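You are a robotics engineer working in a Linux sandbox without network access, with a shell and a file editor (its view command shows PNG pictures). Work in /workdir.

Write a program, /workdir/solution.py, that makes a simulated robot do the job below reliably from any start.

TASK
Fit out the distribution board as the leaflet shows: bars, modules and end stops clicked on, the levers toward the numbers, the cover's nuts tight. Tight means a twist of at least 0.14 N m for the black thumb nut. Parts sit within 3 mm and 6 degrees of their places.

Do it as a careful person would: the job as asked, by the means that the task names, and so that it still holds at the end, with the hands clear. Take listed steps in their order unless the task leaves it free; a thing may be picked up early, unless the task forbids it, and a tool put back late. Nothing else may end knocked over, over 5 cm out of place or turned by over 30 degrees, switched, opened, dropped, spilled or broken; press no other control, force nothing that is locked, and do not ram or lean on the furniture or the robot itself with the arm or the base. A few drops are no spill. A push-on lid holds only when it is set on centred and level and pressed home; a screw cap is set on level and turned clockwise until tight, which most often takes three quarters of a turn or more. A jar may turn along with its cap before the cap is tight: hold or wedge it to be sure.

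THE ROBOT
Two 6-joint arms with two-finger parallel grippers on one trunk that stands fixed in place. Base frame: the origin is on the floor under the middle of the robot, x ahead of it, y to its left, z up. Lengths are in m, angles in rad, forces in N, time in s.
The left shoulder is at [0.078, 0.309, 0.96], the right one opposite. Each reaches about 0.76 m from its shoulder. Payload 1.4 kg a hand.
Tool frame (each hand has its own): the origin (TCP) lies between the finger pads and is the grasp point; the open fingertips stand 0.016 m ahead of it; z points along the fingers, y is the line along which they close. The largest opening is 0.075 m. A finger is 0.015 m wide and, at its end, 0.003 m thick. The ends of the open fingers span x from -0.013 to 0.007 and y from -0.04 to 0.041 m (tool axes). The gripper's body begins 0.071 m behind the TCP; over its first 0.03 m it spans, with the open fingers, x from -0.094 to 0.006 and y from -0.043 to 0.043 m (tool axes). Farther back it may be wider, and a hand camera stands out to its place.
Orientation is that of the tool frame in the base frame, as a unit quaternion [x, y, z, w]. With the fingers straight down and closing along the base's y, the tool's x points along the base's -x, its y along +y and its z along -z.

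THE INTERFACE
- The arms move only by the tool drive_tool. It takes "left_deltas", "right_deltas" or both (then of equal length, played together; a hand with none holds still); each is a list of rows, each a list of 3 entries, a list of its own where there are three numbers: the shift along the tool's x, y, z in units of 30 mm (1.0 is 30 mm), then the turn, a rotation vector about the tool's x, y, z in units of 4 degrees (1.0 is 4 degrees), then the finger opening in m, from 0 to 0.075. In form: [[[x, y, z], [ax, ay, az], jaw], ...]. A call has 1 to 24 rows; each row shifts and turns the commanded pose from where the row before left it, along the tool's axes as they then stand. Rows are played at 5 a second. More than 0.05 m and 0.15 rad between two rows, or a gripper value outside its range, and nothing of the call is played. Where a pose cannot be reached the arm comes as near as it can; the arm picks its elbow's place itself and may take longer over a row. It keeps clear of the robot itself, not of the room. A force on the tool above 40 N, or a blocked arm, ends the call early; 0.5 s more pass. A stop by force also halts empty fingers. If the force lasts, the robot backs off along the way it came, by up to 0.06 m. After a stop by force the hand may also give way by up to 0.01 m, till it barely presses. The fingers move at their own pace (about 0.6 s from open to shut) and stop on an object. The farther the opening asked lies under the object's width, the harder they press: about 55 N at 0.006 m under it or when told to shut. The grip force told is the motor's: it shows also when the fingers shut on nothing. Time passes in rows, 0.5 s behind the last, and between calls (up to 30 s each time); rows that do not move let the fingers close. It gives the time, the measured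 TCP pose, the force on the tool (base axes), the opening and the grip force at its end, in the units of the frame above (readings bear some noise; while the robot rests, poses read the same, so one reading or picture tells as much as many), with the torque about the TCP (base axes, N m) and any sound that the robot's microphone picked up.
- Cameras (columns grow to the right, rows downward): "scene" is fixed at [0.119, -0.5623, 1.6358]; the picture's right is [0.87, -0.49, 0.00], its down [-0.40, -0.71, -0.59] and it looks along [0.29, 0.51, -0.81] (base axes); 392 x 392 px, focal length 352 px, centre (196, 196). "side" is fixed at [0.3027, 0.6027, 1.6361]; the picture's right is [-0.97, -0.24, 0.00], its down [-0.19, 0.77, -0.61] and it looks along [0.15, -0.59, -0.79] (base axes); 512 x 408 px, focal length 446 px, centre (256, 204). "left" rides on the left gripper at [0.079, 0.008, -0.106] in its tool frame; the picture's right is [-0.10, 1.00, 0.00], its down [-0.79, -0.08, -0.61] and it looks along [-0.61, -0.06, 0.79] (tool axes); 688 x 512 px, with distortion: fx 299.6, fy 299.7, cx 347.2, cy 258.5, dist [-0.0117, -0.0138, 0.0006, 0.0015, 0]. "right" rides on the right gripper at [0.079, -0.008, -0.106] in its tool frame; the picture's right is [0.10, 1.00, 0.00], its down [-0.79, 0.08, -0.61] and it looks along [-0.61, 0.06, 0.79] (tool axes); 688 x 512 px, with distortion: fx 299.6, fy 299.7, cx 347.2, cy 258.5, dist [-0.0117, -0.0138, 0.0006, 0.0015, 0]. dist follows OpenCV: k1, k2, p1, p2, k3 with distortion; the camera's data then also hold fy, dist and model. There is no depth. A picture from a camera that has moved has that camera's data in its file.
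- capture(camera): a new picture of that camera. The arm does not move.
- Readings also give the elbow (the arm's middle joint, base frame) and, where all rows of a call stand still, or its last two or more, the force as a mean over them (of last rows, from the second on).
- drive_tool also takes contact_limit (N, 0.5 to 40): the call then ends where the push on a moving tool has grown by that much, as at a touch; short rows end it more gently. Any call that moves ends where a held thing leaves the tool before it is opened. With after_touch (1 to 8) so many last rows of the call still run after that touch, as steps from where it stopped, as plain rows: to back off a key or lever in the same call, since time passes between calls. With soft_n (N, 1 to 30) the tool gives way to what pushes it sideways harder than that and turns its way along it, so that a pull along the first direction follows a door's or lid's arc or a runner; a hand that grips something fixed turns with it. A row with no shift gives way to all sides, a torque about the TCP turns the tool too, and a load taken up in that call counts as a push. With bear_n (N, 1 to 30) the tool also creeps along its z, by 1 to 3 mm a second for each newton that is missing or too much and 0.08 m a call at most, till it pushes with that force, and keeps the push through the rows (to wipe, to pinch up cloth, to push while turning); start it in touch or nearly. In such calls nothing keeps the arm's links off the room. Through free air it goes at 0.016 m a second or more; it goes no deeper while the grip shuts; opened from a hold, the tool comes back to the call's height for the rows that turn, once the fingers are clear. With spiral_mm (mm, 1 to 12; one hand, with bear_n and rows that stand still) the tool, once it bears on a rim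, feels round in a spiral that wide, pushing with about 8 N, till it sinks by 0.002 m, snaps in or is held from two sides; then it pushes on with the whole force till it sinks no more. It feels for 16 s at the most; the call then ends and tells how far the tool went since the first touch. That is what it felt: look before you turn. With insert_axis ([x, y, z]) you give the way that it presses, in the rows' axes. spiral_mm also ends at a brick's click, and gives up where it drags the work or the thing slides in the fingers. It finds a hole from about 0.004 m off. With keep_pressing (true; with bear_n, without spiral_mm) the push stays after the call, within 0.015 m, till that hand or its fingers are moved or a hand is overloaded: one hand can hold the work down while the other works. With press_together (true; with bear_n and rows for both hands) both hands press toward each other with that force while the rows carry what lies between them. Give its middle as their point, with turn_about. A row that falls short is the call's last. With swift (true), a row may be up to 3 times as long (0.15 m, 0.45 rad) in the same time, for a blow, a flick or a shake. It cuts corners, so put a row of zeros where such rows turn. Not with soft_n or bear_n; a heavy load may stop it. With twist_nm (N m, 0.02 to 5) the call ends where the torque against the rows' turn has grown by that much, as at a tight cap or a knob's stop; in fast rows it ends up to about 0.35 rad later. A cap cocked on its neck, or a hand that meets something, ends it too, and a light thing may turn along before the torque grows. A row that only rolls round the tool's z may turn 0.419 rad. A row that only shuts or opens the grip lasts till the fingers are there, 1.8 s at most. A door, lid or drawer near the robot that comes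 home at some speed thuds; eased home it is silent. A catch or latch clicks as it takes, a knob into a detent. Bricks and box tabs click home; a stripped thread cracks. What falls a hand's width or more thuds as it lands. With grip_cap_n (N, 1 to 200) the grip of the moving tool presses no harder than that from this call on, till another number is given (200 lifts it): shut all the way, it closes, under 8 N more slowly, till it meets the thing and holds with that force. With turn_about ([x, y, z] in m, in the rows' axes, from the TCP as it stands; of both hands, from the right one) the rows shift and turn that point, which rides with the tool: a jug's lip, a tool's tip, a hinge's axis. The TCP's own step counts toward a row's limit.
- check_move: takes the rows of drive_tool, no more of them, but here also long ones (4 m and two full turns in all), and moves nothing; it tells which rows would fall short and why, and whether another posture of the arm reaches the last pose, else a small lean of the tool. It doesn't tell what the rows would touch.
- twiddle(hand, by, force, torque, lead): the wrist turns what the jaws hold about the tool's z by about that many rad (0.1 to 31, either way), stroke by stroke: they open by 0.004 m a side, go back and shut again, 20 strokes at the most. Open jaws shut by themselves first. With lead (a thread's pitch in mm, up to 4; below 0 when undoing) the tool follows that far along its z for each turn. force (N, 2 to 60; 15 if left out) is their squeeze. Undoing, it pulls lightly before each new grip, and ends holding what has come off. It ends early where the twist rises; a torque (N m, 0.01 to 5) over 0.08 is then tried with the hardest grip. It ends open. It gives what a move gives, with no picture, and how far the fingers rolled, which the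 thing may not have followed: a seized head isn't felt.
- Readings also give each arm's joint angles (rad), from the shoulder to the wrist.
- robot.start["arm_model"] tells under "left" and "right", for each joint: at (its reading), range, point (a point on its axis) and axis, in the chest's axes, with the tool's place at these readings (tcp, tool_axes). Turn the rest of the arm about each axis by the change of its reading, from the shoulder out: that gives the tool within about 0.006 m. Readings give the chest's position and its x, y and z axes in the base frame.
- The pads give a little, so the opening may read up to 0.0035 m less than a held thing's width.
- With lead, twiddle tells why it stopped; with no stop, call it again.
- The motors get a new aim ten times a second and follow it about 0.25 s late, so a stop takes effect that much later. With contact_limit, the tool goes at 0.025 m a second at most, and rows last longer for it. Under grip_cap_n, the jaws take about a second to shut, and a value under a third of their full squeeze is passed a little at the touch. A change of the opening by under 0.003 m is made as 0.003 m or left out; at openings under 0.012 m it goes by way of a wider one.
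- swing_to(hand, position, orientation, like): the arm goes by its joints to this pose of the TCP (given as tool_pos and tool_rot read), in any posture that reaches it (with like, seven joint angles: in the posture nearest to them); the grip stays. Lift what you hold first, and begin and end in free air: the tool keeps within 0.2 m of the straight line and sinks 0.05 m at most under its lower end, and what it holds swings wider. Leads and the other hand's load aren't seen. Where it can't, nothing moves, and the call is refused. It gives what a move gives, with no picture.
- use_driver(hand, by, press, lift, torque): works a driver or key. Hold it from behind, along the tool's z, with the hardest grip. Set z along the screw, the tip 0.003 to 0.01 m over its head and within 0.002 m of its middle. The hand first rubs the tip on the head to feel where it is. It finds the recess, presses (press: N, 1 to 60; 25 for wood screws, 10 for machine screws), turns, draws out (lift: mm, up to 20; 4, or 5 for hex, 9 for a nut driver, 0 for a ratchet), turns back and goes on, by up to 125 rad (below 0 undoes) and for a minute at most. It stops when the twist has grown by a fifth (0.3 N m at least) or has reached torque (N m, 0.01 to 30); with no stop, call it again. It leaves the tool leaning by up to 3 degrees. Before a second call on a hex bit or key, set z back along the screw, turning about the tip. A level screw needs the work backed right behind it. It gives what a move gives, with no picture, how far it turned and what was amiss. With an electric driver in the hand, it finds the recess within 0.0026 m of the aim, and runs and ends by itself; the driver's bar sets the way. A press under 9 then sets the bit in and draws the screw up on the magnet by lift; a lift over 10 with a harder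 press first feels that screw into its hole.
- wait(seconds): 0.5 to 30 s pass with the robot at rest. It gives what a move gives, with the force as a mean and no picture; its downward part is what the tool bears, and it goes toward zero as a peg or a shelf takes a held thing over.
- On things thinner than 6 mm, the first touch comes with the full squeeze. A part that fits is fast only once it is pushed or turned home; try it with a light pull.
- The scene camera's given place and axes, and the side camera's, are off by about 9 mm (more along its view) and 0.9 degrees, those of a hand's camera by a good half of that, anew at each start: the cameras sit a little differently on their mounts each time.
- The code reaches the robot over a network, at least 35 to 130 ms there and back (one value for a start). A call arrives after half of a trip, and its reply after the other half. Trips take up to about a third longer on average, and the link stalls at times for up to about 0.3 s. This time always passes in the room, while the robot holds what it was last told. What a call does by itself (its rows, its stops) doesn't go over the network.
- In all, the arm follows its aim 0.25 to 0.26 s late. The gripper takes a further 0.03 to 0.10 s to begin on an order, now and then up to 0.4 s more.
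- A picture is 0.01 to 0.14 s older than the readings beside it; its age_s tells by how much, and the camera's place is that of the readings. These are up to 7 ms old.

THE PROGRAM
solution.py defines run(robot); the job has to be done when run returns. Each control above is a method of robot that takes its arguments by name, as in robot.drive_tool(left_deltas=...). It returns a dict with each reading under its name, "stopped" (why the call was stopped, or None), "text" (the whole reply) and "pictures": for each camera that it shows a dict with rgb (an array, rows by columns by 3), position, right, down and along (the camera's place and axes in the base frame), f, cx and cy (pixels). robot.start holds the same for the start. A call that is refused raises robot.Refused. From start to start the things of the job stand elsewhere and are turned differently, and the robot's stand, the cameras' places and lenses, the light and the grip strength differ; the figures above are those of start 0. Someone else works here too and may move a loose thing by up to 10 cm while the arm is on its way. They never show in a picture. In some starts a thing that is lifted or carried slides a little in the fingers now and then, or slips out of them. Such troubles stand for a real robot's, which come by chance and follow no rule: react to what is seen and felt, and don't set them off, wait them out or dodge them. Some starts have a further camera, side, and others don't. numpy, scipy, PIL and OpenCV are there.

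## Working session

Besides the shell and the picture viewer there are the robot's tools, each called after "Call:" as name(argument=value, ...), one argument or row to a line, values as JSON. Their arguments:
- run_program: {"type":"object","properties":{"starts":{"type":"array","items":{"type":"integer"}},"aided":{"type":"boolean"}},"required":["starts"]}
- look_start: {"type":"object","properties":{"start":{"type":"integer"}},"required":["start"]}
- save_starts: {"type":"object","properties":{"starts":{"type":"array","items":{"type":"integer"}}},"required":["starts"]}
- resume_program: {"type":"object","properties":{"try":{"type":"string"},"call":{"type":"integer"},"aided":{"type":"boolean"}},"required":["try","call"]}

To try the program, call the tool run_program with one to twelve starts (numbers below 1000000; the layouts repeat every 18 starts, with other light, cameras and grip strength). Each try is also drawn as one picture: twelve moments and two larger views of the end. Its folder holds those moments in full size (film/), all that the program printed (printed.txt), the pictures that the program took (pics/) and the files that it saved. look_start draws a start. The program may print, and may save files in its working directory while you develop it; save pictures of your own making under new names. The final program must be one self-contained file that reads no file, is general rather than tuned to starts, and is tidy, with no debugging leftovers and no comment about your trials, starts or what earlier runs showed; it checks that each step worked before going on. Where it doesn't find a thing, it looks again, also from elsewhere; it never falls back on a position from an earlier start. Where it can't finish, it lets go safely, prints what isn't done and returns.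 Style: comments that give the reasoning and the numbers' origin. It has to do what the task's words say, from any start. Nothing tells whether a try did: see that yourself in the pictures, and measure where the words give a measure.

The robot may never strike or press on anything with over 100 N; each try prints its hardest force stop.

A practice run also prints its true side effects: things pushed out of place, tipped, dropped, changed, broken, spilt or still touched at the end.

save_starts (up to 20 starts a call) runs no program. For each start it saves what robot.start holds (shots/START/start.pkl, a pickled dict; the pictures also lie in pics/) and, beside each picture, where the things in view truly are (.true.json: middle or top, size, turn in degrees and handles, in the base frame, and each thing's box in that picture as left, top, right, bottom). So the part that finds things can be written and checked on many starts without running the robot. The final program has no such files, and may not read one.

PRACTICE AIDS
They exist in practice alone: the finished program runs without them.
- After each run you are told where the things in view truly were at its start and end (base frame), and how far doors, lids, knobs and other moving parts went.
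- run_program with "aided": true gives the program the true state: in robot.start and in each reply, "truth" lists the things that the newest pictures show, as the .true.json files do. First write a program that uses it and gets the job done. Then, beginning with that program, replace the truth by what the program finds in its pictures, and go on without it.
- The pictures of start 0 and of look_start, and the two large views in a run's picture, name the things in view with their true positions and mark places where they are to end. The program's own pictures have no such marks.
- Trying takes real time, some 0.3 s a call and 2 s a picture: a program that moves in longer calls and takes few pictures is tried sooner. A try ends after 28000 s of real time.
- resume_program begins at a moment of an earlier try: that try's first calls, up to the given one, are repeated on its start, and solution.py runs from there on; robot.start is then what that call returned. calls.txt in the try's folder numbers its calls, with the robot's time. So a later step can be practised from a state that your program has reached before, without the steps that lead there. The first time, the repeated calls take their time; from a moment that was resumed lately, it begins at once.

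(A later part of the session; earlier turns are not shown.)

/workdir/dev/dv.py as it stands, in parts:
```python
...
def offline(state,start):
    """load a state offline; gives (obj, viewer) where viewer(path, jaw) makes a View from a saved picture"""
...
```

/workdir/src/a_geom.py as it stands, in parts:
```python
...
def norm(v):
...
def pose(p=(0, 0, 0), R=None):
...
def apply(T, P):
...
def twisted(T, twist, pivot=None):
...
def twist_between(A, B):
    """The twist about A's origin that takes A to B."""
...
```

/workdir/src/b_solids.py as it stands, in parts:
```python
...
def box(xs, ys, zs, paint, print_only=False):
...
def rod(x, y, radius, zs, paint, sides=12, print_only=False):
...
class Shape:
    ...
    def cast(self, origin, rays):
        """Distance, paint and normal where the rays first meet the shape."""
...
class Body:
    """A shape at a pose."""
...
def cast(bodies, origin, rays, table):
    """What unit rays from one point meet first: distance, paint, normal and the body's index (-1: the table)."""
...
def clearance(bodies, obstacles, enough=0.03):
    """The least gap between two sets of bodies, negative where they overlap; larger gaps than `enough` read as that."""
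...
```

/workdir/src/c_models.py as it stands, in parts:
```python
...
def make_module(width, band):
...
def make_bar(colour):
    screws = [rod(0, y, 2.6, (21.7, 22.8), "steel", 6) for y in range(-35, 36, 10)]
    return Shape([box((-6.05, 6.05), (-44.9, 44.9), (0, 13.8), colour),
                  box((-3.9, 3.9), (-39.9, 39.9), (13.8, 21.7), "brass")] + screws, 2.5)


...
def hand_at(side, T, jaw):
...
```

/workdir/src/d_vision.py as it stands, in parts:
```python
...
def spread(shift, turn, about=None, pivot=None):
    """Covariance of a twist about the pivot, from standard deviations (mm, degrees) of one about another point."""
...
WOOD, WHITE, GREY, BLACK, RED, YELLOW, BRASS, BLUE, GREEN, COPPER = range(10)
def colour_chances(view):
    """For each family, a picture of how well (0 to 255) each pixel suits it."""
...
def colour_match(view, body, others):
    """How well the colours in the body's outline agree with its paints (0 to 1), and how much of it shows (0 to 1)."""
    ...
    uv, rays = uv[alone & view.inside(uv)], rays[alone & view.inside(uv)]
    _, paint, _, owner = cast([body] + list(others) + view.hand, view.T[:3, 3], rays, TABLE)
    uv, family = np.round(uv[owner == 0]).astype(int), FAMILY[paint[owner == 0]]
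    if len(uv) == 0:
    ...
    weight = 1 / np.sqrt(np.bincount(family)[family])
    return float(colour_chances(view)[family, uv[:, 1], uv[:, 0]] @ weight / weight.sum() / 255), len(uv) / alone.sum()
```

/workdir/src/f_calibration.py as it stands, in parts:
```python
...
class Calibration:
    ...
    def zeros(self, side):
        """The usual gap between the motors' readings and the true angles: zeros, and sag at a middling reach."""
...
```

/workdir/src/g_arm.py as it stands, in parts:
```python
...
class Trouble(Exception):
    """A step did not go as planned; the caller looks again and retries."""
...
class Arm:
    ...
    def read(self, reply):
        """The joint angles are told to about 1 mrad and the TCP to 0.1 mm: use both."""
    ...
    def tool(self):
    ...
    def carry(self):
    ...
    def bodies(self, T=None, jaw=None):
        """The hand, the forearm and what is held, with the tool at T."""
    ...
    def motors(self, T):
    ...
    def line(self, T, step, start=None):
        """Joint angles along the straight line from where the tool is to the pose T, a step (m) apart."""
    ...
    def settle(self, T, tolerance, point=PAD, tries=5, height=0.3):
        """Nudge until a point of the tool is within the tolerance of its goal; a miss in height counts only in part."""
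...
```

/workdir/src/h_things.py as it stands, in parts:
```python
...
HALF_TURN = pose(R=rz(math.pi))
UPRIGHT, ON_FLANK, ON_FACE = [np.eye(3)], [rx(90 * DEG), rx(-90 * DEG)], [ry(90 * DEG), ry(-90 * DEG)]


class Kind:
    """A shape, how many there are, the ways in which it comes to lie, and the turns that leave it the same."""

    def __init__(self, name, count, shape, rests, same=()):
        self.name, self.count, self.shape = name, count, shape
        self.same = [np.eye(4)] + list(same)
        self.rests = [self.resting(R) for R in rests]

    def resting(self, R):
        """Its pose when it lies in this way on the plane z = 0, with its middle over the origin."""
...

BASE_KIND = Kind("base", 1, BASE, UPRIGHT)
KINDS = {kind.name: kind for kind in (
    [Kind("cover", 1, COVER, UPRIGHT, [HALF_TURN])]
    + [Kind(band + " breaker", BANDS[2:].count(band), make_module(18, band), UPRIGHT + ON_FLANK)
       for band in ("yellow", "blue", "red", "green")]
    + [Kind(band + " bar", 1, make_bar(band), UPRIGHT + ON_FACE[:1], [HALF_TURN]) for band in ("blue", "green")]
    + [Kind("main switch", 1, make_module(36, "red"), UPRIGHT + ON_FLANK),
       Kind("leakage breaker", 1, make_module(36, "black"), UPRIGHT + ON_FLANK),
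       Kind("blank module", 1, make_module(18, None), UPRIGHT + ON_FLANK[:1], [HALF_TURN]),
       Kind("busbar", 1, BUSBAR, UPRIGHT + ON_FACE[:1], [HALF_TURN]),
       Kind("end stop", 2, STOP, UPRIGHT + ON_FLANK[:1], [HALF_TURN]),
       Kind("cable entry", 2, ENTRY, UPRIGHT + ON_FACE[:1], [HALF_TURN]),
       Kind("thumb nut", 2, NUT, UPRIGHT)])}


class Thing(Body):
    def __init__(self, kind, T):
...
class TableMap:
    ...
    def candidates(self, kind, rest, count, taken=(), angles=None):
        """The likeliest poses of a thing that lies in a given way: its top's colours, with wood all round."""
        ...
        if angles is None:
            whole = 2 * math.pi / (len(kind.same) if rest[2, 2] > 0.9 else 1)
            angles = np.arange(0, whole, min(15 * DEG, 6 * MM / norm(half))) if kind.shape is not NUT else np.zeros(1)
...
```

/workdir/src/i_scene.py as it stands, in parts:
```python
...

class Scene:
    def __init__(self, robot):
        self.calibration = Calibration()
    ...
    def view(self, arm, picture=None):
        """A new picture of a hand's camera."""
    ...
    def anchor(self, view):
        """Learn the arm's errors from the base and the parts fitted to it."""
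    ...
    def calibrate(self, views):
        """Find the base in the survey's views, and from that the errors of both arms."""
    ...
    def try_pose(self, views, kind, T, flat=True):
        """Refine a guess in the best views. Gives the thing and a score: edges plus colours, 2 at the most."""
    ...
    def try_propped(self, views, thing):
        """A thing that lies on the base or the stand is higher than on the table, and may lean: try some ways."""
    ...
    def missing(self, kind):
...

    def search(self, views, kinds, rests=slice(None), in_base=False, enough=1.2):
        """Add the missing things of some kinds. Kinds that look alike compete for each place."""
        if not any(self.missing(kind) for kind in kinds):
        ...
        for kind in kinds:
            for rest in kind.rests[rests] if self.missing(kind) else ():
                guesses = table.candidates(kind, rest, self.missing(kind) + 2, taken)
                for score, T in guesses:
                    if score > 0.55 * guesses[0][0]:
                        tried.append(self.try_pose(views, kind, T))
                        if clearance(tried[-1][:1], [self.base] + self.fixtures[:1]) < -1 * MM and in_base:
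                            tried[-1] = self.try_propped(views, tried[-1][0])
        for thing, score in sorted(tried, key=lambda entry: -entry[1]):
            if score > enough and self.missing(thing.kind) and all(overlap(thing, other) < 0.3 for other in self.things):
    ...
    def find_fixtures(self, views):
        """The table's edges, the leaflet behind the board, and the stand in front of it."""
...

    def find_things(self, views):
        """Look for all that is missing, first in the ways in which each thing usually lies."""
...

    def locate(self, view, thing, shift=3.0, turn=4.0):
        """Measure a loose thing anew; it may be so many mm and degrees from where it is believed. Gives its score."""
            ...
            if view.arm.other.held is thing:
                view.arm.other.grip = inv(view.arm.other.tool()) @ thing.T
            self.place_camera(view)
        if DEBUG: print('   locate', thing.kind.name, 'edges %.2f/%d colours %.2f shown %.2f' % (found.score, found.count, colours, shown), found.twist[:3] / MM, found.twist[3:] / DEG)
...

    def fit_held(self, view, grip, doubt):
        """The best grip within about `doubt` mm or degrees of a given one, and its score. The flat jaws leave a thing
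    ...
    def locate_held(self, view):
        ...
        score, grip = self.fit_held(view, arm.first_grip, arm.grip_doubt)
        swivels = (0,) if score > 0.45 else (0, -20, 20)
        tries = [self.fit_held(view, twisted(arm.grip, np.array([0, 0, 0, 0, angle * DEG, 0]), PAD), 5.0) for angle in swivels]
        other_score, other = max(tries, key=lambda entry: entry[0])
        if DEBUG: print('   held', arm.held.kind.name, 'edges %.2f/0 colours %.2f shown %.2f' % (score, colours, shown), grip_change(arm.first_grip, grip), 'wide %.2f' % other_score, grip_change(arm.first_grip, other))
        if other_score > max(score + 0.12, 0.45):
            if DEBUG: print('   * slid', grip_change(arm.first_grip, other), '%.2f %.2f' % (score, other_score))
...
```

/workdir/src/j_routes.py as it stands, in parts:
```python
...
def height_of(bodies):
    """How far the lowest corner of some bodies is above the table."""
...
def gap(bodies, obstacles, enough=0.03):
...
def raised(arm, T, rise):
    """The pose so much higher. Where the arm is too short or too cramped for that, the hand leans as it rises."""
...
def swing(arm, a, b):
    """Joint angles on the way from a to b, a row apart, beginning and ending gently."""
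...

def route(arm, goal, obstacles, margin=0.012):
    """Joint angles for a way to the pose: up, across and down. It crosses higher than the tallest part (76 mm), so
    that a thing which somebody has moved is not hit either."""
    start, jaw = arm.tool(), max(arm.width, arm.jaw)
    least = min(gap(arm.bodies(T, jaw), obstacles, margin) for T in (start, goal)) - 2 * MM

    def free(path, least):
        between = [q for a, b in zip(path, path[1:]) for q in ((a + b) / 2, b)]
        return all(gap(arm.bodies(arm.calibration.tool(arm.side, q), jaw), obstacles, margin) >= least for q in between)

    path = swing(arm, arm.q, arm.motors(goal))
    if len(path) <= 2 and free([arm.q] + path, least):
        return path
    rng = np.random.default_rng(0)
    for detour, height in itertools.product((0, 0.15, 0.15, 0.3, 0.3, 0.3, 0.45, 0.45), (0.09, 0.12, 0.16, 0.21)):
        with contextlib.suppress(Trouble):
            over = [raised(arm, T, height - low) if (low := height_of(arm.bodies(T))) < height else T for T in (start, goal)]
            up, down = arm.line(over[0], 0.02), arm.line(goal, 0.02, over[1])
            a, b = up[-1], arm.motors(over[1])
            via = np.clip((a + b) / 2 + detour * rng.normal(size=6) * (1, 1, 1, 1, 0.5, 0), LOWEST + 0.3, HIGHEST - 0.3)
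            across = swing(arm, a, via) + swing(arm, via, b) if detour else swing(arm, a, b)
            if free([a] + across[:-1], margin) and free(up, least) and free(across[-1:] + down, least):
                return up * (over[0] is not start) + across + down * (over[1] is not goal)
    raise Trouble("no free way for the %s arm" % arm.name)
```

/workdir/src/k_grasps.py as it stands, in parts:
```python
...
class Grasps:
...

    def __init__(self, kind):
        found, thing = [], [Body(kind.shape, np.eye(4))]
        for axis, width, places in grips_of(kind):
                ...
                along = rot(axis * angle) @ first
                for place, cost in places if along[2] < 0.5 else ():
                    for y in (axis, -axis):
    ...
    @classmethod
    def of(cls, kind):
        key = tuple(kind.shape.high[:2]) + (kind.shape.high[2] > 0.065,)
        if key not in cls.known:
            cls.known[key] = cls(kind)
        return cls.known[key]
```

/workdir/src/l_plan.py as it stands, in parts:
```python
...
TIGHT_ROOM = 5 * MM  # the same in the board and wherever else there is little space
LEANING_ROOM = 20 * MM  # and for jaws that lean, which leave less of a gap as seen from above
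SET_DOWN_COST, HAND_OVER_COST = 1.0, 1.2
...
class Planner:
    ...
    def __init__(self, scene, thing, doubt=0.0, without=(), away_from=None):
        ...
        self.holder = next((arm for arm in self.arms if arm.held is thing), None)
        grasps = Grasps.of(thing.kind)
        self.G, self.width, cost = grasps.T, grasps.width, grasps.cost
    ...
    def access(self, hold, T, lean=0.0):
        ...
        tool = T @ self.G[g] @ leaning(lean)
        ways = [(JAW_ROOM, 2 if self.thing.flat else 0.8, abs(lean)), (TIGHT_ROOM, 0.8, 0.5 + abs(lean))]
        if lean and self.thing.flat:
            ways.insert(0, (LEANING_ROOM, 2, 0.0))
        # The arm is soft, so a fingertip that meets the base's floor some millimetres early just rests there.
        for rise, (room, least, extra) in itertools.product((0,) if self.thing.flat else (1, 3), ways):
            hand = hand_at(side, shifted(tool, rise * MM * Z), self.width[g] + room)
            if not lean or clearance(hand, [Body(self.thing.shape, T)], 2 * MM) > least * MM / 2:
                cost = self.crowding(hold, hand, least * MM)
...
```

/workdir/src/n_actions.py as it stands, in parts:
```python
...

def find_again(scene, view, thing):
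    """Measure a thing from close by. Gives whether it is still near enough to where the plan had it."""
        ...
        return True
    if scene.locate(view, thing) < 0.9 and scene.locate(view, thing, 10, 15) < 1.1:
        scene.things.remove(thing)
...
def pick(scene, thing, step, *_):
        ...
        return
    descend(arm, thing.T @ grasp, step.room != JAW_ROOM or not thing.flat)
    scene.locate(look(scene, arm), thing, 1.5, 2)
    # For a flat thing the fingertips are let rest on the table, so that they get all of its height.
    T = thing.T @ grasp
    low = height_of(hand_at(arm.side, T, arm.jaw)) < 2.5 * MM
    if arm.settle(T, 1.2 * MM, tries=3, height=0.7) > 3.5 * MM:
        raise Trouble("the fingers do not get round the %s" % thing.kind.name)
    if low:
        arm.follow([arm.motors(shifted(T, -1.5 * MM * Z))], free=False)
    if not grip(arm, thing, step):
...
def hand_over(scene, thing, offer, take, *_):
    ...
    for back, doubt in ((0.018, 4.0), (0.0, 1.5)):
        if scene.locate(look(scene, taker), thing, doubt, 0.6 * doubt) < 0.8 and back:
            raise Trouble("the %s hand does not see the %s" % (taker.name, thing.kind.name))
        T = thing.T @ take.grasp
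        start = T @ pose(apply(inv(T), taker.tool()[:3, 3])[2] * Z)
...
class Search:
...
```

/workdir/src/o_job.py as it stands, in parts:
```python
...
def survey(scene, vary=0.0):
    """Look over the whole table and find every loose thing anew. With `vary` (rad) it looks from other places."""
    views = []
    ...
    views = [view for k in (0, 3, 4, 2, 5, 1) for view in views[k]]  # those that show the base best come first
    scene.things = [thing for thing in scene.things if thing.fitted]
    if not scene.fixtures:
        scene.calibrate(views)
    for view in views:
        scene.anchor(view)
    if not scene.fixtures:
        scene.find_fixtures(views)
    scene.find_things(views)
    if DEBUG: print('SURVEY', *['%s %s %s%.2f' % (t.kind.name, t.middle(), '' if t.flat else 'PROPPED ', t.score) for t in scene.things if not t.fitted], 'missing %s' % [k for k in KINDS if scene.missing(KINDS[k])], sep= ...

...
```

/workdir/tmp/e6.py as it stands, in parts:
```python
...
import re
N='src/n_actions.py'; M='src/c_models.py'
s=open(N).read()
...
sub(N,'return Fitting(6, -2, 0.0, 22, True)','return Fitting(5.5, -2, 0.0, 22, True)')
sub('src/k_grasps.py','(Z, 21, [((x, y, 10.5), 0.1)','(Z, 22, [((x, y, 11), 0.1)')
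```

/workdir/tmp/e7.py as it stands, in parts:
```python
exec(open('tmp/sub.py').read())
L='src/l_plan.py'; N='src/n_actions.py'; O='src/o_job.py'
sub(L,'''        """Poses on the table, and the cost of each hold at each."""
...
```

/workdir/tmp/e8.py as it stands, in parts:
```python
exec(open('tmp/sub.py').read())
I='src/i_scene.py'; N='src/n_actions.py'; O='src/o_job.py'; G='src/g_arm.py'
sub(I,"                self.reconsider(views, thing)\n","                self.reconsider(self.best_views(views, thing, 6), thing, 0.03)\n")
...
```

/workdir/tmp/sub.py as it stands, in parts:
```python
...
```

```bash
cd /workdir; cat > tmp/e1.py <<'EOF'
exec(open('tmp/sub.py').read())
sub('src/c_models.py','''    screws = [rod(0, y, 2.6, (21.7, 22.8), "steel", 6) for y in range(-35, 36, 10)]
    return Shape([box((-6.05, 6.05), (-44.9, 44.9), (0, 13.8), colour),
                  box((-3.9, 3.9), (-39.9, 39.9), (13.8, 21.7), "brass")] + screws, 2.5)''','''    return Shape([box((-6.05, 6.05), (-44.9, 44.9), (0, 13.8), colour), box((-3.9, 3.9), (-39.9, 39.9), (13.8, 21.7), "brass")], 2.5)''')
EOF
python tmp/e1.py; python tmp/h1.py "e bar" 040_start5 040_start2 040_start3 040_start6 2>&1 | cut -c1-150 | awk '$5<13 || $5==24' | grep -E " (43|49|51|71|53|56|64|70|102|105|110) " | head -50; cat src/b_solids.py | sed -n 1,80p
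```

```text
040_start5 43 blue bar 24 0.69 [ 0.2 -0.3  1.3][ 0.1  0.8 -0.1]  |  0.67/1 0.41/-11 0.74/8
040_start5 49 blue bar 12 0.76 [-0.2  0.1 -0.7][-0.3 -0.1  0.1]  |  0.76/-2 0.75/-3 0.75/13
040_start5 51 blue bar 12 0.73 [-0.1 -0.1 -0.1][-0.1  0.1  0.2]  |  0.73/0 0.43/-8 0.74/11
040_start3 51 blue bar 12 0.82 [-0.2  0.1 -0.2][-0.2 -0.2 -0.2]  |  0.82/-0 0.83/-1 0.79/12
040_start3 53 blue bar 12 0.68 [-0.1  0.  -0. ][-0.1 -0.1  0.1]  |  0.73/1 0.50/-11 0.80/10
040_start3 56 blue bar 12 0.67 [-0.4  0.1 -0.4][ 0.1  0.6 -0.2]  |  0.62/0 0.37/-8 0.73/11
040_start6 70 blue bar 12 0.87 [-0. -0.  0.][ 0. -0. -0.]  |  0.69/-4 0.63/-12 0.67/17
040_start6 102 blue bar 12 0.56 [ 0.1  0.3 -0. ][0.1 0.  0.5]  |  0.54/-5 0.54/-6 0.70/18
040_start6 105 blue bar 12 0.67 [ 0.1  0.  -0.2][0.5 0.4 0. ]  |  0.70/1 0.57/-4 0.66/19
040_start6 110 blue bar 12 0.62 [ 0.  -0.  -0.2][ 0.6 -0.   0.1]  |  0.64/1 0.57/-5 0.66/19


# ---------------------------------------------------------------------------
# Shapes. Every thing is a set of convex solids, which serve for predicting
# its edges in a picture and for keeping clear of it.
# ---------------------------------------------------------------------------
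# Rough colours in even light. Only the direction of the step from one colour
# to the next is used, so a colour cast does not matter.
COLOURS = {
    "wood": (165, 122, 72), "plastic": (200, 197, 189), "paper": (222, 220, 214), "rail": (150, 153, 158),
    "slot": (70, 70, 72), "black": (36, 36, 36), "grey": (108, 110, 112), "rib": (88, 92, 100),
    "red": (180, 38, 32), "yellow": (215, 170, 42), "blue": (48, 86, 170), "green": (50, 148, 68),
    "orange": (215, 95, 30), "copper": (185, 88, 38), "brass": (175, 140, 50), "steel": (170, 170, 170),
    "charcoal": (66, 66, 68), "hole": (20, 18, 16), "tab": (135, 138, 145), "stand": (150, 108, 66), "finger": (52, 52, 52), "unknown": (128, 128, 128),
}
PAINT = {name: i for i, name in enumerate(COLOURS)}
PALETTE = np.array(list(COLOURS.values()), float)


class Solid:
    """The convex hull of some points (given in mm, kept in m)."""

    def __init__(self, points, paint, print_only=False, smooth=False):
        self.corners = np.array(points, float) * MM
        self.paint, self.print_only, self.smooth = PAINT[paint], print_only, smooth
        planes = ConvexHull(self.corners / MM).equations
        self.planes = planes[np.unique(np.round(planes, 4) + 0.0, axis=0, return_index=True)[1]] * [1, 1, 1, MM]

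    def edges(self):
        on = np.abs(self.corners @ self.planes[:, :3].T + self.planes[:, 3]) < 1e-7
        shared = on.T.astype(int) @ on
        for i, j in zip(*np.nonzero(np.triu(shared, 1) == 2)):
            a, b = self.corners[on[:, i] & on[:, j]]
            # A print has no thickness to speak of: its outline is that of its top.
            if not self.print_only or min(a[2], b[2]) > self.corners[:, 2].max() - 1e-7:
                yield a, b, i, j


def box(xs, ys, zs, paint, print_only=False):
    return Solid([(x, y, z) for x in xs for y in ys for z in zs], paint, print_only)


def decal(xs, ys, z, paint, layer=1):
    return box(xs, ys, (z - 0.01, z + 0.02 * layer), paint, True)


def rod(x, y, radius, zs, paint, sides=12, print_only=False):
    ring = [(x + radius * math.cos(a), y + radius * math.sin(a)) for a in np.arange(sides) * 2 * math.pi / sides]
    return Solid([(u, v, z) for u, v in ring for z in zs], paint, print_only, True)


class Shape:
    def __init__(self, solids, spacing=3.0):
        self.solids = solids
        self.planes = np.vstack([s.planes for s in solids]).astype(np.float32)
        self.first = np.cumsum([0] + [len(s.planes) for s in solids])[:-1]
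        self.paints = np.array([s.paint for s in solids])
        corners = np.vstack([s.corners for s in solids])
        self.low, self.high = corners.min(0), corners.max(0)
        self.lows = np.array([s.corners.min(0) for s in solids], np.float32)
        self.highs = np.array([s.corners.max(0) for s in solids], np.float32)
        self.middle, self.radius = (self.low + self.high) / 2, norm(self.high - self.low) / 2
        self.corners = np.vstack([s.corners for s in solids if not s.print_only])
        points, tangents, source = [], [], []
        for k, s in enumerate(solids):
            for a, b, i, j in s.edges():
                length = norm(b - a) / MM
                if length < (1.0 if s.smooth else 1.9):
                    continue
                # Long edges get their samples farther apart: they would outvote the short ones.
                n = max(1, round(length / (spacing * max(1.0, math.sqrt(length / 40)))))
                for f in (np.arange(n) + 0.5) / n:
                    points.append(a + f * (b - a))
                    tangents.append(unit(b - a))
                    source.append((k, i, j))
        points = np.array(points)
        outside = self.depth(points) > -0.2 * MM
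        self.points, self.tangents, self.source = points[outside], np.array(tangents)[outside], np.array(source)[outside]

    def depth(self, P):
```

```bash
cd /workdir; cat > tmp/e2.py <<'EOF'
exec(open('tmp/sub.py').read())
# slides in the hand
sub('src/i_scene.py','''        swivels = (0,) if score > 0.45 else (0, -20, 20)
        tries = [self.fit_held(view, twisted(arm.grip, np.array([0, 0, 0, 0, angle * DEG, 0]), PAD), 5.0) for angle in swivels]
        other_score, other = max(tries, key=lambda entry: entry[0])
''','''        tries = [self.fit_held(view, swivelled(arm.grip, angle), 5.0) for angle in ((0,) if score > 0.4 else (0, -20, 20))]
        # Seen end on, a swivelled thing looks much the same, so the larger the swivel, the more proof it needs.
        other_score, other = max(((found - 0.5 * norm(twist_between(arm.grip, T)[3:]), T) for found, T in tries), key=lambda entry: entry[0])
''')
sub('src/i_scene.py','''        if other_score > max(score + 0.12, 0.45):''','''        if other_score > max(score + 0.1, 0.42):''')
sub('src/i_scene.py','''class Scene:
''','''def swivelled(grip, degrees):
    """A grip in which the thing has turned about the pads."""
    return twisted(grip, np.concatenate([np.zeros(3), degrees * DEG * Y]), PAD)


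class Scene:
''')
sub('src/i_scene.py','''                view.arm.other.grip = inv(view.arm.other.tool()) @ thing.T
''','''                view.arm.other.grip = view.arm.other.first_grip = inv(view.arm.other.tool()) @ thing.T
''')
sub('src/i_scene.py','''    def fit_held(self, view, grip, doubt):''','''    def locate_offered(self, view):
        """Measure the thing in the other hand, which may have swivelled unseen by that hand's own camera."""
        giver, options = view.arm.other, []
        thing, others = giver.held, self.others(giver.held)
        for angle in range(-30, 31, 10):
            T = giver.tool() @ swivelled(giver.grip, angle)
            found = fit(view, [Body(thing.shape, T)], others, TABLE, apply(T, thing.shape.middle), spread(4, 4))
            options.append((found.score + colour_match(view, Body(thing.shape, found.move @ T), others)[0] - 0.003 * abs(angle), found.move @ T))
        score, T = max(options, key=lambda entry: entry[0])
        if DEBUG: print('   * offered', *['%.2f' % entry[0] for entry in options])
        if score < 1.1:
            raise Trouble("the %s hand does not see the %s" % (view.arm.name, thing.kind.name))
        giver.grip = giver.first_grip = inv(giver.tool()) @ T
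        giver.grip_doubt = 1.5
        giver.carry()

    def fit_held(self, view, grip, doubt):''')
sub('src/n_actions.py','''        if scene.locate(look(scene, taker), thing, doubt, 0.6 * doubt) < 0.8 and back:
            raise Trouble("the %s hand does not see the %s" % (taker.name, thing.kind.name))
''','''        view = look(scene, taker)
        if scene.locate(view, thing, doubt, 0.6 * doubt) < 1.0 and back:
            scene.locate_offered(view)
            if differ(inv(offer.grasp), giver.grip, 6, 6):
                return
''')
# picking
sub('src/n_actions.py','''    descend(arm, thing.T @ grasp, step.room != JAW_ROOM or not thing.flat)
    scene.locate(look(scene, arm), thing, 1.5, 2)
    # For a flat thing the fingertips are let rest on the table, so that they get all of its height.
    T = thing.T @ grasp
    low = height_of(hand_at(arm.side, T, arm.jaw)) < 2.5 * MM
    if arm.settle(T, 1.2 * MM, tries=3, height=0.7) > 3.5 * MM:
        raise Trouble("the fingers do not get round the %s" % thing.kind.name)
    if low:
''','''    descend(arm, thing.T @ grasp, step.room < AMPLE_ROOM or step.lean or not thing.flat)
    if not find_again(scene, look(scene, arm), thing, 1.5):
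        rise(scene, arm)
        return
    T = thing.T @ grasp
    arm.settle(T, 1.2 * MM, tries=5, height=0.7)
    miss = apply(arm.tool(), PAD) - apply(T, PAD)
    if miss[2] > 4.5 * MM or norm(miss) > 7 * MM:
        raise Trouble("the fingers do not get round the %s" % thing.kind.name)
    # For a flat thing the fingertips are let rest on the table, so that they get all of its height.
    if height_of(hand_at(arm.side, T, arm.jaw)) < 2.5 * MM:
''')
sub('src/n_actions.py','''def find_again(scene, view, thing):''','''def find_again(scene, view, thing, doubt=3.0):''')
sub('src/n_actions.py','''    if scene.locate(view, thing) < 0.9 and scene.locate(view, thing, 10, 15) < 1.1:''','''    if scene.locate(view, thing, doubt, 1.3 * doubt) < 0.9 and scene.locate(view, thing, 10, 15) < 1.25:''')
sub('src/l_plan.py','''LEANING_ROOM = 20 * MM  # and for jaws that lean, which leave less of a gap as seen from above''','''AMPLE_ROOM = 20 * MM  # and where there is plenty: far out, the hand comes down up to 5 mm off''')
sub('src/l_plan.py','''        ways = [(JAW_ROOM, 2 if self.thing.flat else 0.8, abs(lean)), (TIGHT_ROOM, 0.8, 0.5 + abs(lean))]
        if lean and self.thing.flat:
            ways.insert(0, (LEANING_ROOM, 2, 0.0))
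''','''        ways = [(JAW_ROOM, 2 if self.thing.flat else 0.8, 0.1 + abs(lean)), (TIGHT_ROOM, 0.8, 0.6 + abs(lean))]
        if self.thing.flat:  # jaws that lean leave less of a gap as seen from above, so they need the room most
            ways.insert(0, (AMPLE_ROOM, 2 if lean else 7, 0.0))
''')
sub('src/l_plan.py','''            if not lean or clearance(hand, [Body(self.thing.shape, T)], 2 * MM) > least * MM / 2:''','''            if not lean or clearance(hand, [Body(self.thing.shape, T)], 2 * MM) > min(least, 2) * MM / 2:''')
EOF
python tmp/e2.py; cat tmp/d9.py; ls runs/040_start0/*.state
```

```text
exec(open('dev/head.txt').read())
for s in (2,6,8,9,17):
    sc,_=offline(f'runs/038_start{s}/p0.state',s); t=[t for t in sc.things if t.kind.name=='busbar'][0]; t0=time.time(); P=Planner(sc,t)
    st,c=P.plan(seat_of(sc,dict(SEATS)['busbar']),True); print(s,show_steps(st),c,'%.1fs'%(time.time()-t0))
runs/040_start0/a29.state
runs/040_start0/a40.state
runs/040_start0/a51.state
runs/040_start0/p0.state
```

```bash
cd /workdir; grep -h "locate" runs/03[1-9]*/log.txt runs/040*/log.txt | awk '{for(i=1;i<=NF;i++) if($i=="edges"){split($(i+1),a,"/"); s=a[1]+$(i+3); if(s<1.3) print $2,$3,a[1],$(i+3),$(i+5),s}}' | sort -k6 -n | awk '{printf "%s; ", $0} END {print ""}' | fold -w 200 | head -30
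cat > tmp/r1.py <<'EOF'
exec(open('dev/head.txt').read())
sc,_=offline('runs/040_start0/a51.state',0); L,R=sc.arms
obs=obstacles_for(sc,L); T=L.tool(); print(L.q,L.width,L.jaw,T[:3,3],T[:3,2],R.tool()[:3,3],R.tool()[:3,2])
for b in (0,.01,.02,.04): print(b,gap(L.bodies(T@pose(-b*Z)),obs),[round(clearance([x],obs,.05)*1e3,1) for x in L.bodies(T@pose(-b*Z))])
path=swing(L,L.q,HOME); print([round(gap(L.bodies(L.calibration.tool(1,q)),obs)*1e3,1) for q in path])
EOF
python tmp/r1.py
```

```text
thumb nut 0.00 0.00 0.00 0; thumb nut 0.00 0.00 0.00 0; thumb nut 0.00 0.00 0.00 0; thumb nut 0.00 0.00 0.00 0; thumb nut 0.00 0.00 0.00 0; thumb nut 0.00 0.00 0.00 0; thumb nut 0.00 0.00 0.00 0; thum
b nut 0.00 0.00 0.00 0; thumb nut 0.00 0.00 0.00 0; thumb nut 0.00 0.00 0.00 0; thumb nut 0.00 0.00 0.00 0; thumb nut 0.00 0.00 0.00 0; blue bar 0.09 0.24 0.97 0.33; blue bar 0.10 0.26 0.99 0.36; blue
 bar 0.25 0.17 0.97 0.42; blue bar 0.14 0.33 1.00 0.47; blank module 0.33 0.16 0.78 0.49; blue bar 0.13 0.38 0.93 0.51; blue bar 0.16 0.38 0.94 0.54; blue bar 0.18 0.38 0.99 0.56; blue bar 0.11 0.46 0
.94 0.57; blue bar 0.13 0.45 0.93 0.58; blue bar 0.12 0.47 0.96 0.59; blue bar 0.14 0.45 0.94 0.59; thumb nut 0.37 0.24 0.18 0.61; blue bar 0.14 0.48 0.95 0.62; blue bar 0.37 0.25 0.96 0.62; thumb nut
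 0.38 0.24 0.18 0.62; blue bar 0.13 0.50 0.95 0.63; blue bar 0.17 0.49 0.96 0.66; blue bar 0.37 0.31 0.99 0.68; end stop 0.38 0.40 0.74 0.78; thumb nut 0.54 0.25 0.04 0.79; end stop 0.53 0.27 1.00 0.8
; blue bar 0.49 0.45 0.94 0.94; thumb nut 0.73 0.25 0.03 0.98; end stop 0.74 0.30 1.00 1.04; blue bar 0.54 0.53 0.97 1.07; yellow breaker 0.60 0.49 0.99 1.09; blue bar 0.37 0.74 0.99 1.11; busbar edge
s 0.62 0.49 0.86 1.11; blue bar 0.37 0.75 1.00 1.12; blue bar 0.38 0.75 1.00 1.13; blue bar 0.39 0.75 1.00 1.14; blue bar 0.39 0.76 1.00 1.15; blue bar 0.40 0.75 1.00 1.15; blue bar 0.40 0.75 1.00 1.1
5; blue bar 0.42 0.73 0.99 1.15; blue bar 0.38 0.78 1.00 1.16; blue bar 0.40 0.76 1.00 1.16; blue bar 0.40 0.76 1.00 1.16; blue bar 0.41 0.75 1.00 1.16; blue bar 0.56 0.60 0.99 1.16; cover edges 0.33 
0.83 0.39 1.16; end stop 0.81 0.36 1.00 1.17; blue bar 0.42 0.76 1.00 1.18; blue bar 0.44 0.74 0.96 1.18; blue bar 0.44 0.74 0.99 1.18; blue bar 0.53 0.65 1.00 1.18; blue bar 0.65 0.54 0.95 1.19; gree
n breaker 0.72 0.47 0.94 1.19; end stop 0.84 0.37 1.00 1.21; blue bar 0.59 0.63 0.94 1.22; blue bar 0.69 0.54 0.25 1.23; end stop 0.80 0.45 1.00 1.25; blue bar 0.57 0.69 0.97 1.26; red breaker 0.66 0.
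61 0.94 1.27; blue bar 0.46 0.82 0.93 1.28; blue bar 0.47 0.81 0.92 1.28; blue bar 0.49 0.79 0.98 1.28; blue bar 0.51 0.77 0.98 1.28; blue bar 0.62 0.66 0.96 1.28; blank module 0.79 0.50 1.00 1.29; gr
een bar 0.55 0.74 1.00 1.29; thumb nut 0.72 0.57 1.00 1.29; blue bar 0.60 0.70 0.96 1.3; 
[ 0.838 -0.168  2.707 -0.552  1.45  -1.62 ] 0.0343 0.034 [0.334 0.021 0.96 ] [ 0.536 -0.749 -0.389] [0.397 0.013 0.948] [ 0.346  0.694 -0.631]
0 0.0067397840321063995 [6.7, 25.1, 46.2, 50.0, 50.0]
0.01 0.009944802150130272 [9.9, 27.5, 50.0, 50.0, 50.0]
0.02 0.010595954954624176 [10.6, 33.2, 50.0, 50.0, 50.0]
0.04 0.02643062174320221 [26.4, 37.2, 50.0, 50.0, 50.0]
[8.9, 12.7, 14.5, 21.8, 19.8, 28.8, 30.0, 30.0, 30.0, 30.0, 30.0, 30.0, 30.0, 30.0, 30.0, 30.0, 30.0, 30.0, 30.0, 30.0, 30.0, 30.0, 30.0]
```

```bash
cd /workdir; cat > tmp/e3.py <<'EOF'
exec(open('tmp/sub.py').read())
s=open('src/j_routes.py').read()
i=s.index('def route(')
s=s[:i]+'''def route(arm, goal, obstacles, margin=0.012):
    """Joint angles for a way to the pose: up, across and down. It crosses higher than the tallest part (76 mm), so
    that a thing which somebody has moved is not hit either."""
    start, jaw = arm.tool(), max(arm.width, arm.jaw)
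    least = min(gap(arm.bodies(T, jaw), obstacles, margin) for T in (start, goal)) - 2 * MM

    def free(path, growth):
        """The gap may be as small as at the two ends, but has to grow with the distance from them."""
        for T in (arm.calibration.tool(arm.side, q) for a, b in zip(path, path[1:]) for q in ((a + b) / 2, b)):
            away = min(norm(T[:3, 3] - end[:3, 3]) for end in (start, goal))
            if gap(arm.bodies(T, jaw), obstacles, margin) < min(margin, least + growth * away):
                return False
        return True

    path = swing(arm, arm.q, arm.motors(goal))
    if len(path) <= 2 and free([arm.q] + path, 0):
        return path
    rng = np.random.default_rng(0)
    # If need be, the hand first backs off along its fingers, swings by a detour, or passes closer to things.
    for growth, detour, back, height in itertools.product((0.2, 0), (0, 0.15, 0.15, 0.3, 0.3, 0.45), (0, 0.04), (0.09, 0.12, 0.16, 0.21)):
        with contextlib.suppress(Trouble):
            ends = start @ pose(-back * Z), goal
            over = [raised(arm, T, height - low) if (low := height_of(arm.bodies(T))) < height else T for T in ends]
            up = [arm.q] + arm.line(ends[0], 0.02) * (back > 0) + arm.line(over[0], 0.02, ends[0]) * (over[0] is not ends[0])
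            down = [arm.motors(over[1])] + arm.line(goal, 0.02, over[1]) * (over[1] is not goal)
            a, b = up[-1], down[0]
            via = np.clip((a + b) / 2 + detour * rng.normal(size=6) * (1, 1, 1, 1, 0.5, 0), LOWEST + 0.3, HIGHEST - 0.3)
            across = swing(arm, a, via) + swing(arm, via, b) if detour else swing(arm, a, b)
            if free([a] + across, growth) and free(up, 0) and free(down, 0):
                return up[1:] + across + down[1:]
    raise Trouble("no free way for the %s arm" % arm.name)
'''
open('src/j_routes.py','w').write(s)
EOF
python tmp/e3.py; cat >> tmp/r1.py <<'EOF'
t0=time.time(); p=route(L,sc.calibration.tool(1,HOME),obs); print(len(p),time.time()-t0)
EOF
python tmp/r1.py | tail -1; grep -n -B3 -A1 "locate end stop edges 0.[35]" runs/031*/log.txt | grep -E "look|locate" | head; cat tmp/t.py
```

```text
26 0.09399032592773438
704-   locate end stop edges 0.94/114 colours 0.61 shown 1.00 [ 0.836 -0.574 -3.28 ] [ 0.047 -0.001  0.403]
706-   [look 669 left]
707:   locate end stop edges 0.53/124 colours 0.27 shown 1.00 [-0.087 -0.41   0.539] [-0.04  -0.024 -0.511]
764-   [look 720 left]
765:   locate end stop edges 0.38/111 colours 0.40 shown 0.74 [1.037 1.368 3.039] [1.484 0.111 0.551]
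exec(open('dev/replay.py').read())
import json
DEBUG=len(sys.argv)==2
for s in map(int,sys.argv[1:]):
    sc,views=ready(s); t=time.time()
    sc.find_fixtures(views); sc.find_things(views)
    print(s,'%.0fs'%(time.time()-t),' '.join('%s%s:%.2f'%(x.kind.name[:2]+x.kind.name[-3:],'' if x.T[2,2]>.9 else '_',x.score) for x in sc.things if x.score<1.35),'MISSING',[k.name for k in KINDS.values() if sc.missing(k)],sc.table_low,(inv(sc.base.T)@sc.fixtures[0].T)[:2,3]*1e3)
    tr=json.load(open(f'shots/{s}/pics/000_scene.true.json'))['things']; C=np.array([x['centre'] for x in tr]); M=np.array([x.middle() for x in sc.things])
    j=np.linalg.norm(C[:,None]-M,axis=2).argmin(1); A=cv2.estimateAffinePartial2D(M[j,:2].astype('f4')*1e3,C[:,:2].astype('f4')*1e3,ransacReprojThreshold=5)[0]
    err=np.c_[M[j,:2]*1e3@A[:,:2].T+A[:,2]-C[:,:2]*1e3,(M[j,2]-C[:,2])*1e3]
    print('   scale %.3f'%norm(A[0,:2]),[(x['name'],sc.things[k].kind.name,e.round(1)) for x,k,e in zip(tr,j,err) if norm(e)>2.5 or sc.things[k].kind.name.split()[-1] not in x['name'] or ('band' in x['name'] and x['name'][:3]!=sc.things[k].kind.name[:3])])
    print('   flips',[(x['name'],x['yaw']) for x,k in zip(tr,j) if x['tilt']==0 and 'band' in x['name'] and math.cos(heading(sc.things[k].T)-(x['yaw']+90)*DEG)<.9]) if any(x['tilt']==0 and 'band' in x['name'] and math.cos(heading(sc.things[k].T)-(x['yaw']+90)*DEG)<.9 for x,k in zip(tr,j)) else 0
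    wide=[x for x in sc.things if x.kind.name in('main switch','leakage breaker')]
    cv2.imwrite(f'tmp/wide{s}.png',grid([cv2.copyMakeBorder(i,0,160-i.shape[0],0,180-i.shape[1],0) for w in wide for i in [overlay(v,[w],sc.others(w),TABLE,size=(179,159),pad=8,label='%d %s'%(s,w.kind.name[:4])) for v in sc.best_views(views,w,2)]],4))
    bb=[x for x in sc.things if x.kind.name=='busbar'][0]
    cv2.imwrite(f'tmp/bb{s}.png',np.hstack([cv2.copyMakeBorder(i,0,200-i.shape[0],0,480-i.shape[1],0) for i in [overlay(v,[bb],sc.others(bb),TABLE,size=(479,199),pad=8,label=str(s)) for v in sc.best_views(views,bb,2)]]))
    pickle.dump([(x.kind.name,inv(sc.base.T)@x.T,x.flat) for x in sc.things]+[sc.base.T],open(f'tmp/layout{s}.pkl','wb'))
```

```bash
cd /workdir; python dev/looks.py 031_start0 669 720 z
```

```text
(no output)
```

View /workdir/tmp/a.png

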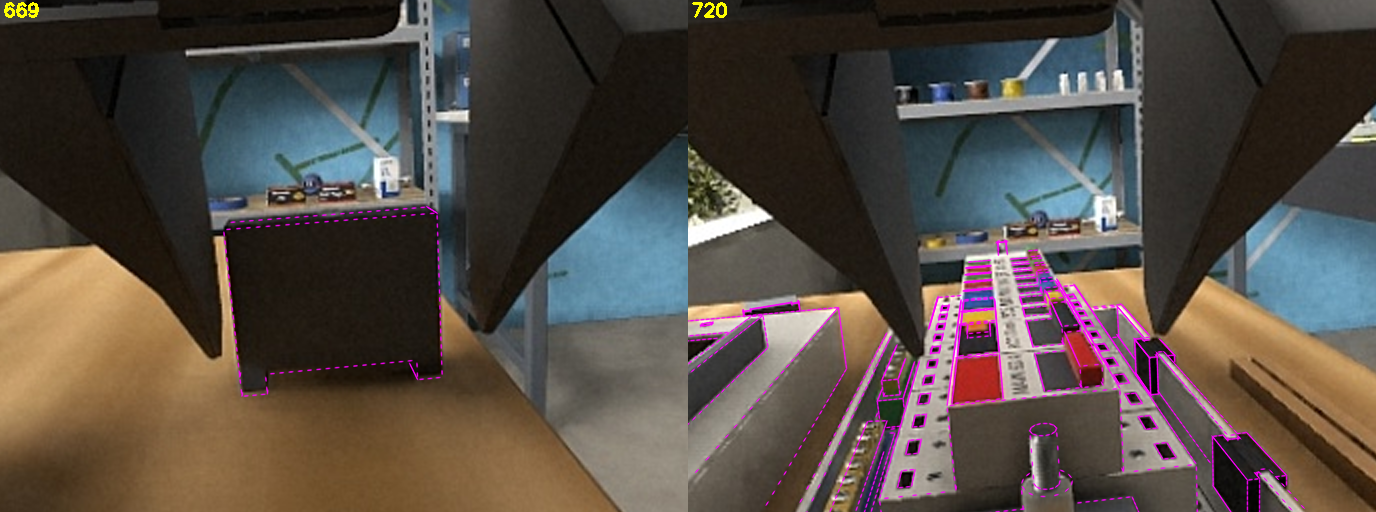

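```bash
cd /workdir; cat > tmp/e4.py <<'EOF'
exec(open('tmp/sub.py').read())
sub('src/d_vision.py','''    _, paint, _, owner = cast([body] + list(others) + view.hand, view.T[:3, 3], rays, TABLE)
''','''    _, paint, normal, owner = cast([body] + list(others) + view.hand, view.T[:3, 3], rays, TABLE)
''')
sub('src/d_vision.py','''    return float(colour_chances(view)[family, uv[:, 1], uv[:, 0]] @ weight / weight.sum() / 255), len(uv) / alone.sum()''','''    chances = colour_chances(view)[:, uv[:, 1], uv[:, 0]]
    # Against the light, a white or grey side may look black.
    shaded = (normal[owner == 0, 2] < 0.7) * np.select([family == WHITE, family == GREY], [0.5, 0.8])
    suits = np.maximum(chances[family, np.arange(len(uv))], shaded * chances[BLACK])
    return float(suits @ weight / weight.sum() / 255), len(uv) / alone.sum()''')
sub('src/h_things.py','''UPRIGHT, ON_FLANK, ON_FACE = [np.eye(3)], [rx(90 * DEG), rx(-90 * DEG)], [ry(90 * DEG), ry(-90 * DEG)]
''','''UPRIGHT, ON_TOP = [np.eye(3)], [rx(math.pi)]
ON_FLANK, ON_FACE = [rx(90 * DEG), rx(-90 * DEG)], [ry(90 * DEG), ry(-90 * DEG)]
''')
sub('src/h_things.py','''    """A shape, how many there are, the ways in which it comes to lie, and the turns that leave it the same."""

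    def __init__(self, name, count, shape, rests, same=()):
''','''    """A shape, how many there are, the ways in which it usually lies, those in which it may lie after a fall, and the
    turns that leave it the same."""

    def __init__(self, name, count, shape, rests, tumbles=(), same=()):
''')
sub('src/h_things.py','''        self.rests = [self.resting(R) for R in rests]
''','''        self.rests, self.tumbles = [self.resting(R) for R in rests], [self.resting(R) for R in tumbles]
''')
s=open('src/h_things.py').read()
i=s.index('KINDS = {'); j=s.index('class Thing')
s=s[:i]+'''KINDS = {kind.name: kind for kind in (
    [Kind("cover", 1, COVER, UPRIGHT, [], [HALF_TURN])]
    + [Kind(band + " breaker", BANDS[2:].count(band), make_module(18, band), UPRIGHT + ON_FLANK, ON_FACE)
       for band in ("yellow", "blue", "red", "green")]
    + [Kind(band + " bar", 1, make_bar(band), UPRIGHT + ON_FACE[:1], ON_TOP, [HALF_TURN]) for band in ("blue", "green")]
    + [Kind("main switch", 1, make_module(36, "red"), UPRIGHT + ON_FLANK, ON_FACE),
       Kind("leakage breaker", 1, make_module(36, "black"), UPRIGHT + ON_FLANK, ON_FACE),
       Kind("blank module", 1, make_module(18, None), UPRIGHT + ON_FLANK[:1], ON_FACE[:1] + ON_TOP, [HALF_TURN]),
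       Kind("busbar", 1, BUSBAR, UPRIGHT + ON_FACE[:1], [], [HALF_TURN]),
       Kind("end stop", 2, STOP, UPRIGHT + ON_FLANK[:1], ON_FACE[:1] + ON_TOP, [HALF_TURN]),
       Kind("cable entry", 2, ENTRY, UPRIGHT + ON_FACE[:1], ON_FLANK[:1], [HALF_TURN]),
       Kind("thumb nut", 2, NUT, UPRIGHT, ON_TOP)])}


'''+s[j:]
open('src/h_things.py','w').write(s)
sub('src/h_things.py','''            whole = 2 * math.pi / (len(kind.same) if rest[2, 2] > 0.9 else 1)''','''            whole = 2 * math.pi / (len(kind.same) if abs(rest[2, 2]) > 0.9 else 1)''')
sub('src/i_scene.py','''    def search(self, views, kinds, rests=slice(None), in_base=False, enough=1.2):
        """Add the missing things of some kinds. Kinds that look alike compete for each place."""''','''    def search(self, views, kinds, tumbled, rests=slice(None), in_base=False, enough=1.2):
        """Add the missing things of some kinds. Kinds that look alike compete for each place."""''')
sub('src/i_scene.py','''            for rest in kind.rests[rests] if self.missing(kind) else ():
                guesses = table.candidates(kind, rest, self.missing(kind) + 2, taken)
                for score, T in guesses:
                    if score > 0.55 * guesses[0][0]:
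                        tried.append(self.try_pose(views, kind, T))
                        if clearance(tried[-1][:1], [self.base] + self.fixtures[:1]) < -1 * MM and in_base:
                            tried[-1] = self.try_propped(views, tried[-1][0])
''','''            for k, rest in enumerate(kind.rests + kind.tumbles if tumbled else kind.rests[rests]) if self.missing(kind) else ():
                guesses = table.candidates(kind, rest, self.missing(kind) + 2, taken)
                for T in (T for score, T in guesses if score > 0.55 * guesses[0][0]):
                    thing, score = self.try_pose(views, kind, T)
                    if in_base and clearance([thing], [self.base] + self.fixtures[:1]) < -1 * MM:
                        thing, score = self.try_propped(views, thing)
                    tried.append((thing, score - 0.05 * (k >= len(kind.rests))))
''')
s=open('src/i_scene.py').read()
i=s.index('    def find_things('); j=s.index('    def locate(self')
s=s[:i]+'''    def find_things(self, views, tumbled):
        """Make sure of the loose things that are known, and look for the others. `tumbled`: they may have fallen."""
        for thing in [thing for thing in self.things if not thing.fitted]:
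            self.things.remove(thing)
            again, score = self.try_pose(views, thing.kind, thing.T, thing.flat)
            if score > 1.3:
                self.things.append(again)
                again.score = score
        breakers = [KINDS[band + " breaker"] for band in ("yellow", "blue", "red", "green")]
        self.search(views, [KINDS["cover"]], tumbled)
        self.search(views, breakers, tumbled, slice(1))
        self.search(views, [KINDS["busbar"]], tumbled, in_base=True, enough=1.0)
        for names in (("blue bar", "green bar"), ("main switch", "leakage breaker", "blank module"),
                      ("end stop", "cable entry", "thumb nut")):
            self.search(views, [KINDS[name] for name in names], tumbled)
        self.search(views, list(KINDS.values()), tumbled, in_base=tumbled, enough=1.0)

'''+s[j:]
open('src/i_scene.py','w').write(s)
sub('src/o_job.py','''    scene.things = [thing for thing in scene.things if thing.fitted]
    if not scene.fixtures:
        scene.calibrate(views)
    for view in views:
        scene.anchor(view)
    if not scene.fixtures:
        scene.find_fixtures(views)
    scene.find_things(views)
''','''    first = not scene.fixtures
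    if first:
        scene.calibrate(views)
    for view in views:
        scene.anchor(view)
    if first:
        scene.find_fixtures(views)
    scene.find_things(views, tumbled=not first)
''')
sub('src/o_job.py','''    """Look over the whole table and find every loose thing anew. With `vary` (rad) it looks from other places."""''','''    """Look over the whole table and find every loose thing. With `vary` (rad) it looks from other places."""''')
sub('src/k_grasps.py','''    def __init__(self, kind):
''','''    def __init__(self, kind, from_below):
''')
sub('src/k_grasps.py','''places if along[2] < 0.5 else ():''','''places if along[2] < 0.5 or from_below and along[2] > 0.7 else ():''')
sub('src/k_grasps.py','''    def of(cls, kind):
        key = tuple(kind.shape.high[:2]) + (kind.shape.high[2] > 0.065,)
        if key not in cls.known:
            cls.known[key] = cls(kind)
''','''    def of(cls, kind, from_below):
        key = tuple(kind.shape.high[:2]) + (kind.shape.high[2] > 0.065, from_below)
        if key not in cls.known:
            cls.known[key] = cls(kind, from_below)
''')
sub('src/l_plan.py','''Grasps.of(thing.kind)''','''Grasps.of(thing.kind, not self.holder and bool(thing.T[2, 2] < -0.5))''')
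sub('src/n_actions.py','''    if scene.locate(view, thing, doubt, 1.3 * doubt) < 0.9 and''','''    if scene.locate(view, thing, doubt, 1.3 * doubt) < (0.9 if doubt > 2 else 0.7) and''')
EOF
python tmp/e4.py; sed -i 's/sc.find_things(views)/sc.find_things(views,False)/' tmp/t.py; grep -n "Grasps.of" -r src dev tmp/p.py; ls dev/*.pkl tmp/*.pkl runs/*/survey* 2>/dev/null | head -5; (python tmp/t.py 0 2 4 6 8 10 > tmp/t_a.txt 2>&1 &  python tmp/t.py 1 3 5 7 9 11 > tmp/t_b.txt 2>&1; wait); cat tmp/t_a.txt tmp/t_b.txt | cut -c1-260
```

```text
src/l_plan.py:45:        grasps = Grasps.of(thing.kind, not self.holder and bool(thing.T[2, 2] < -0.5))
dev/xp.py:3:    g=Grasps.of(kind); tools=T@g.T
dev/xp.py:7:    g=Grasps.of(thing.kind); best=[]
runs/013_start0/survey.state
tmp/Ts.pkl
tmp/anch031.pkl
tmp/cal0.pkl
tmp/cal1.pkl
0 38s bubar_:1.20 MISSING [] [-0.204 -0.38 ] [-135.161    1.386]
   scale 1.001 []
2 47s bubar_:1.34 MISSING [] [-0.204 -0.38 ] [-134.894    0.722]
   scale 1.001 []
4 37s reker:1.33 bubar_:1.08 MISSING [] [-0.204 -0.378] [-134.617   -0.152]
   scale 1.001 []
6 48s bubar_:1.30 thnut:1.16 MISSING [] [-0.204 -0.38 ] [-135.058   -0.973]
   scale 1.000 []
8 56s bubar_:1.33 MISSING [] [-0.204 -0.38 ] [-135.102    1.256]
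   scale 1.001 []
10 37s bubar:1.27 MISSING [] [-0.204 -0.38 ] [-134.782    0.138]
   scale 1.000 []
1 36s bubar_:1.25 MISSING [] [-0.206 -0.378] [-134.939   -1.101]
   scale 1.002 []
3 39s leker_:1.32 MISSING [] [-0.208 -0.38 ] [-134.628   -1.1  ]
   scale 1.001 []
5 32s bubar_:1.32 MISSING [] [-0.204 -0.38 ] [-135.03    1.22]
   scale 1.001 []
7 41s bubar:1.23 MISSING [] [-0.206 -0.38 ] [-135.074    1.116]
   scale 1.000 []
9 56s bubar_:1.13 MISSING [] [-0.204 -0.38 ] [-134.829    0.789]
   scale 1.001 []
11 42s bubar:1.28 blbar:1.32 MISSING [] [-0.204 -0.38 ] [-135.175    1.211]
   scale 1.001 []
```

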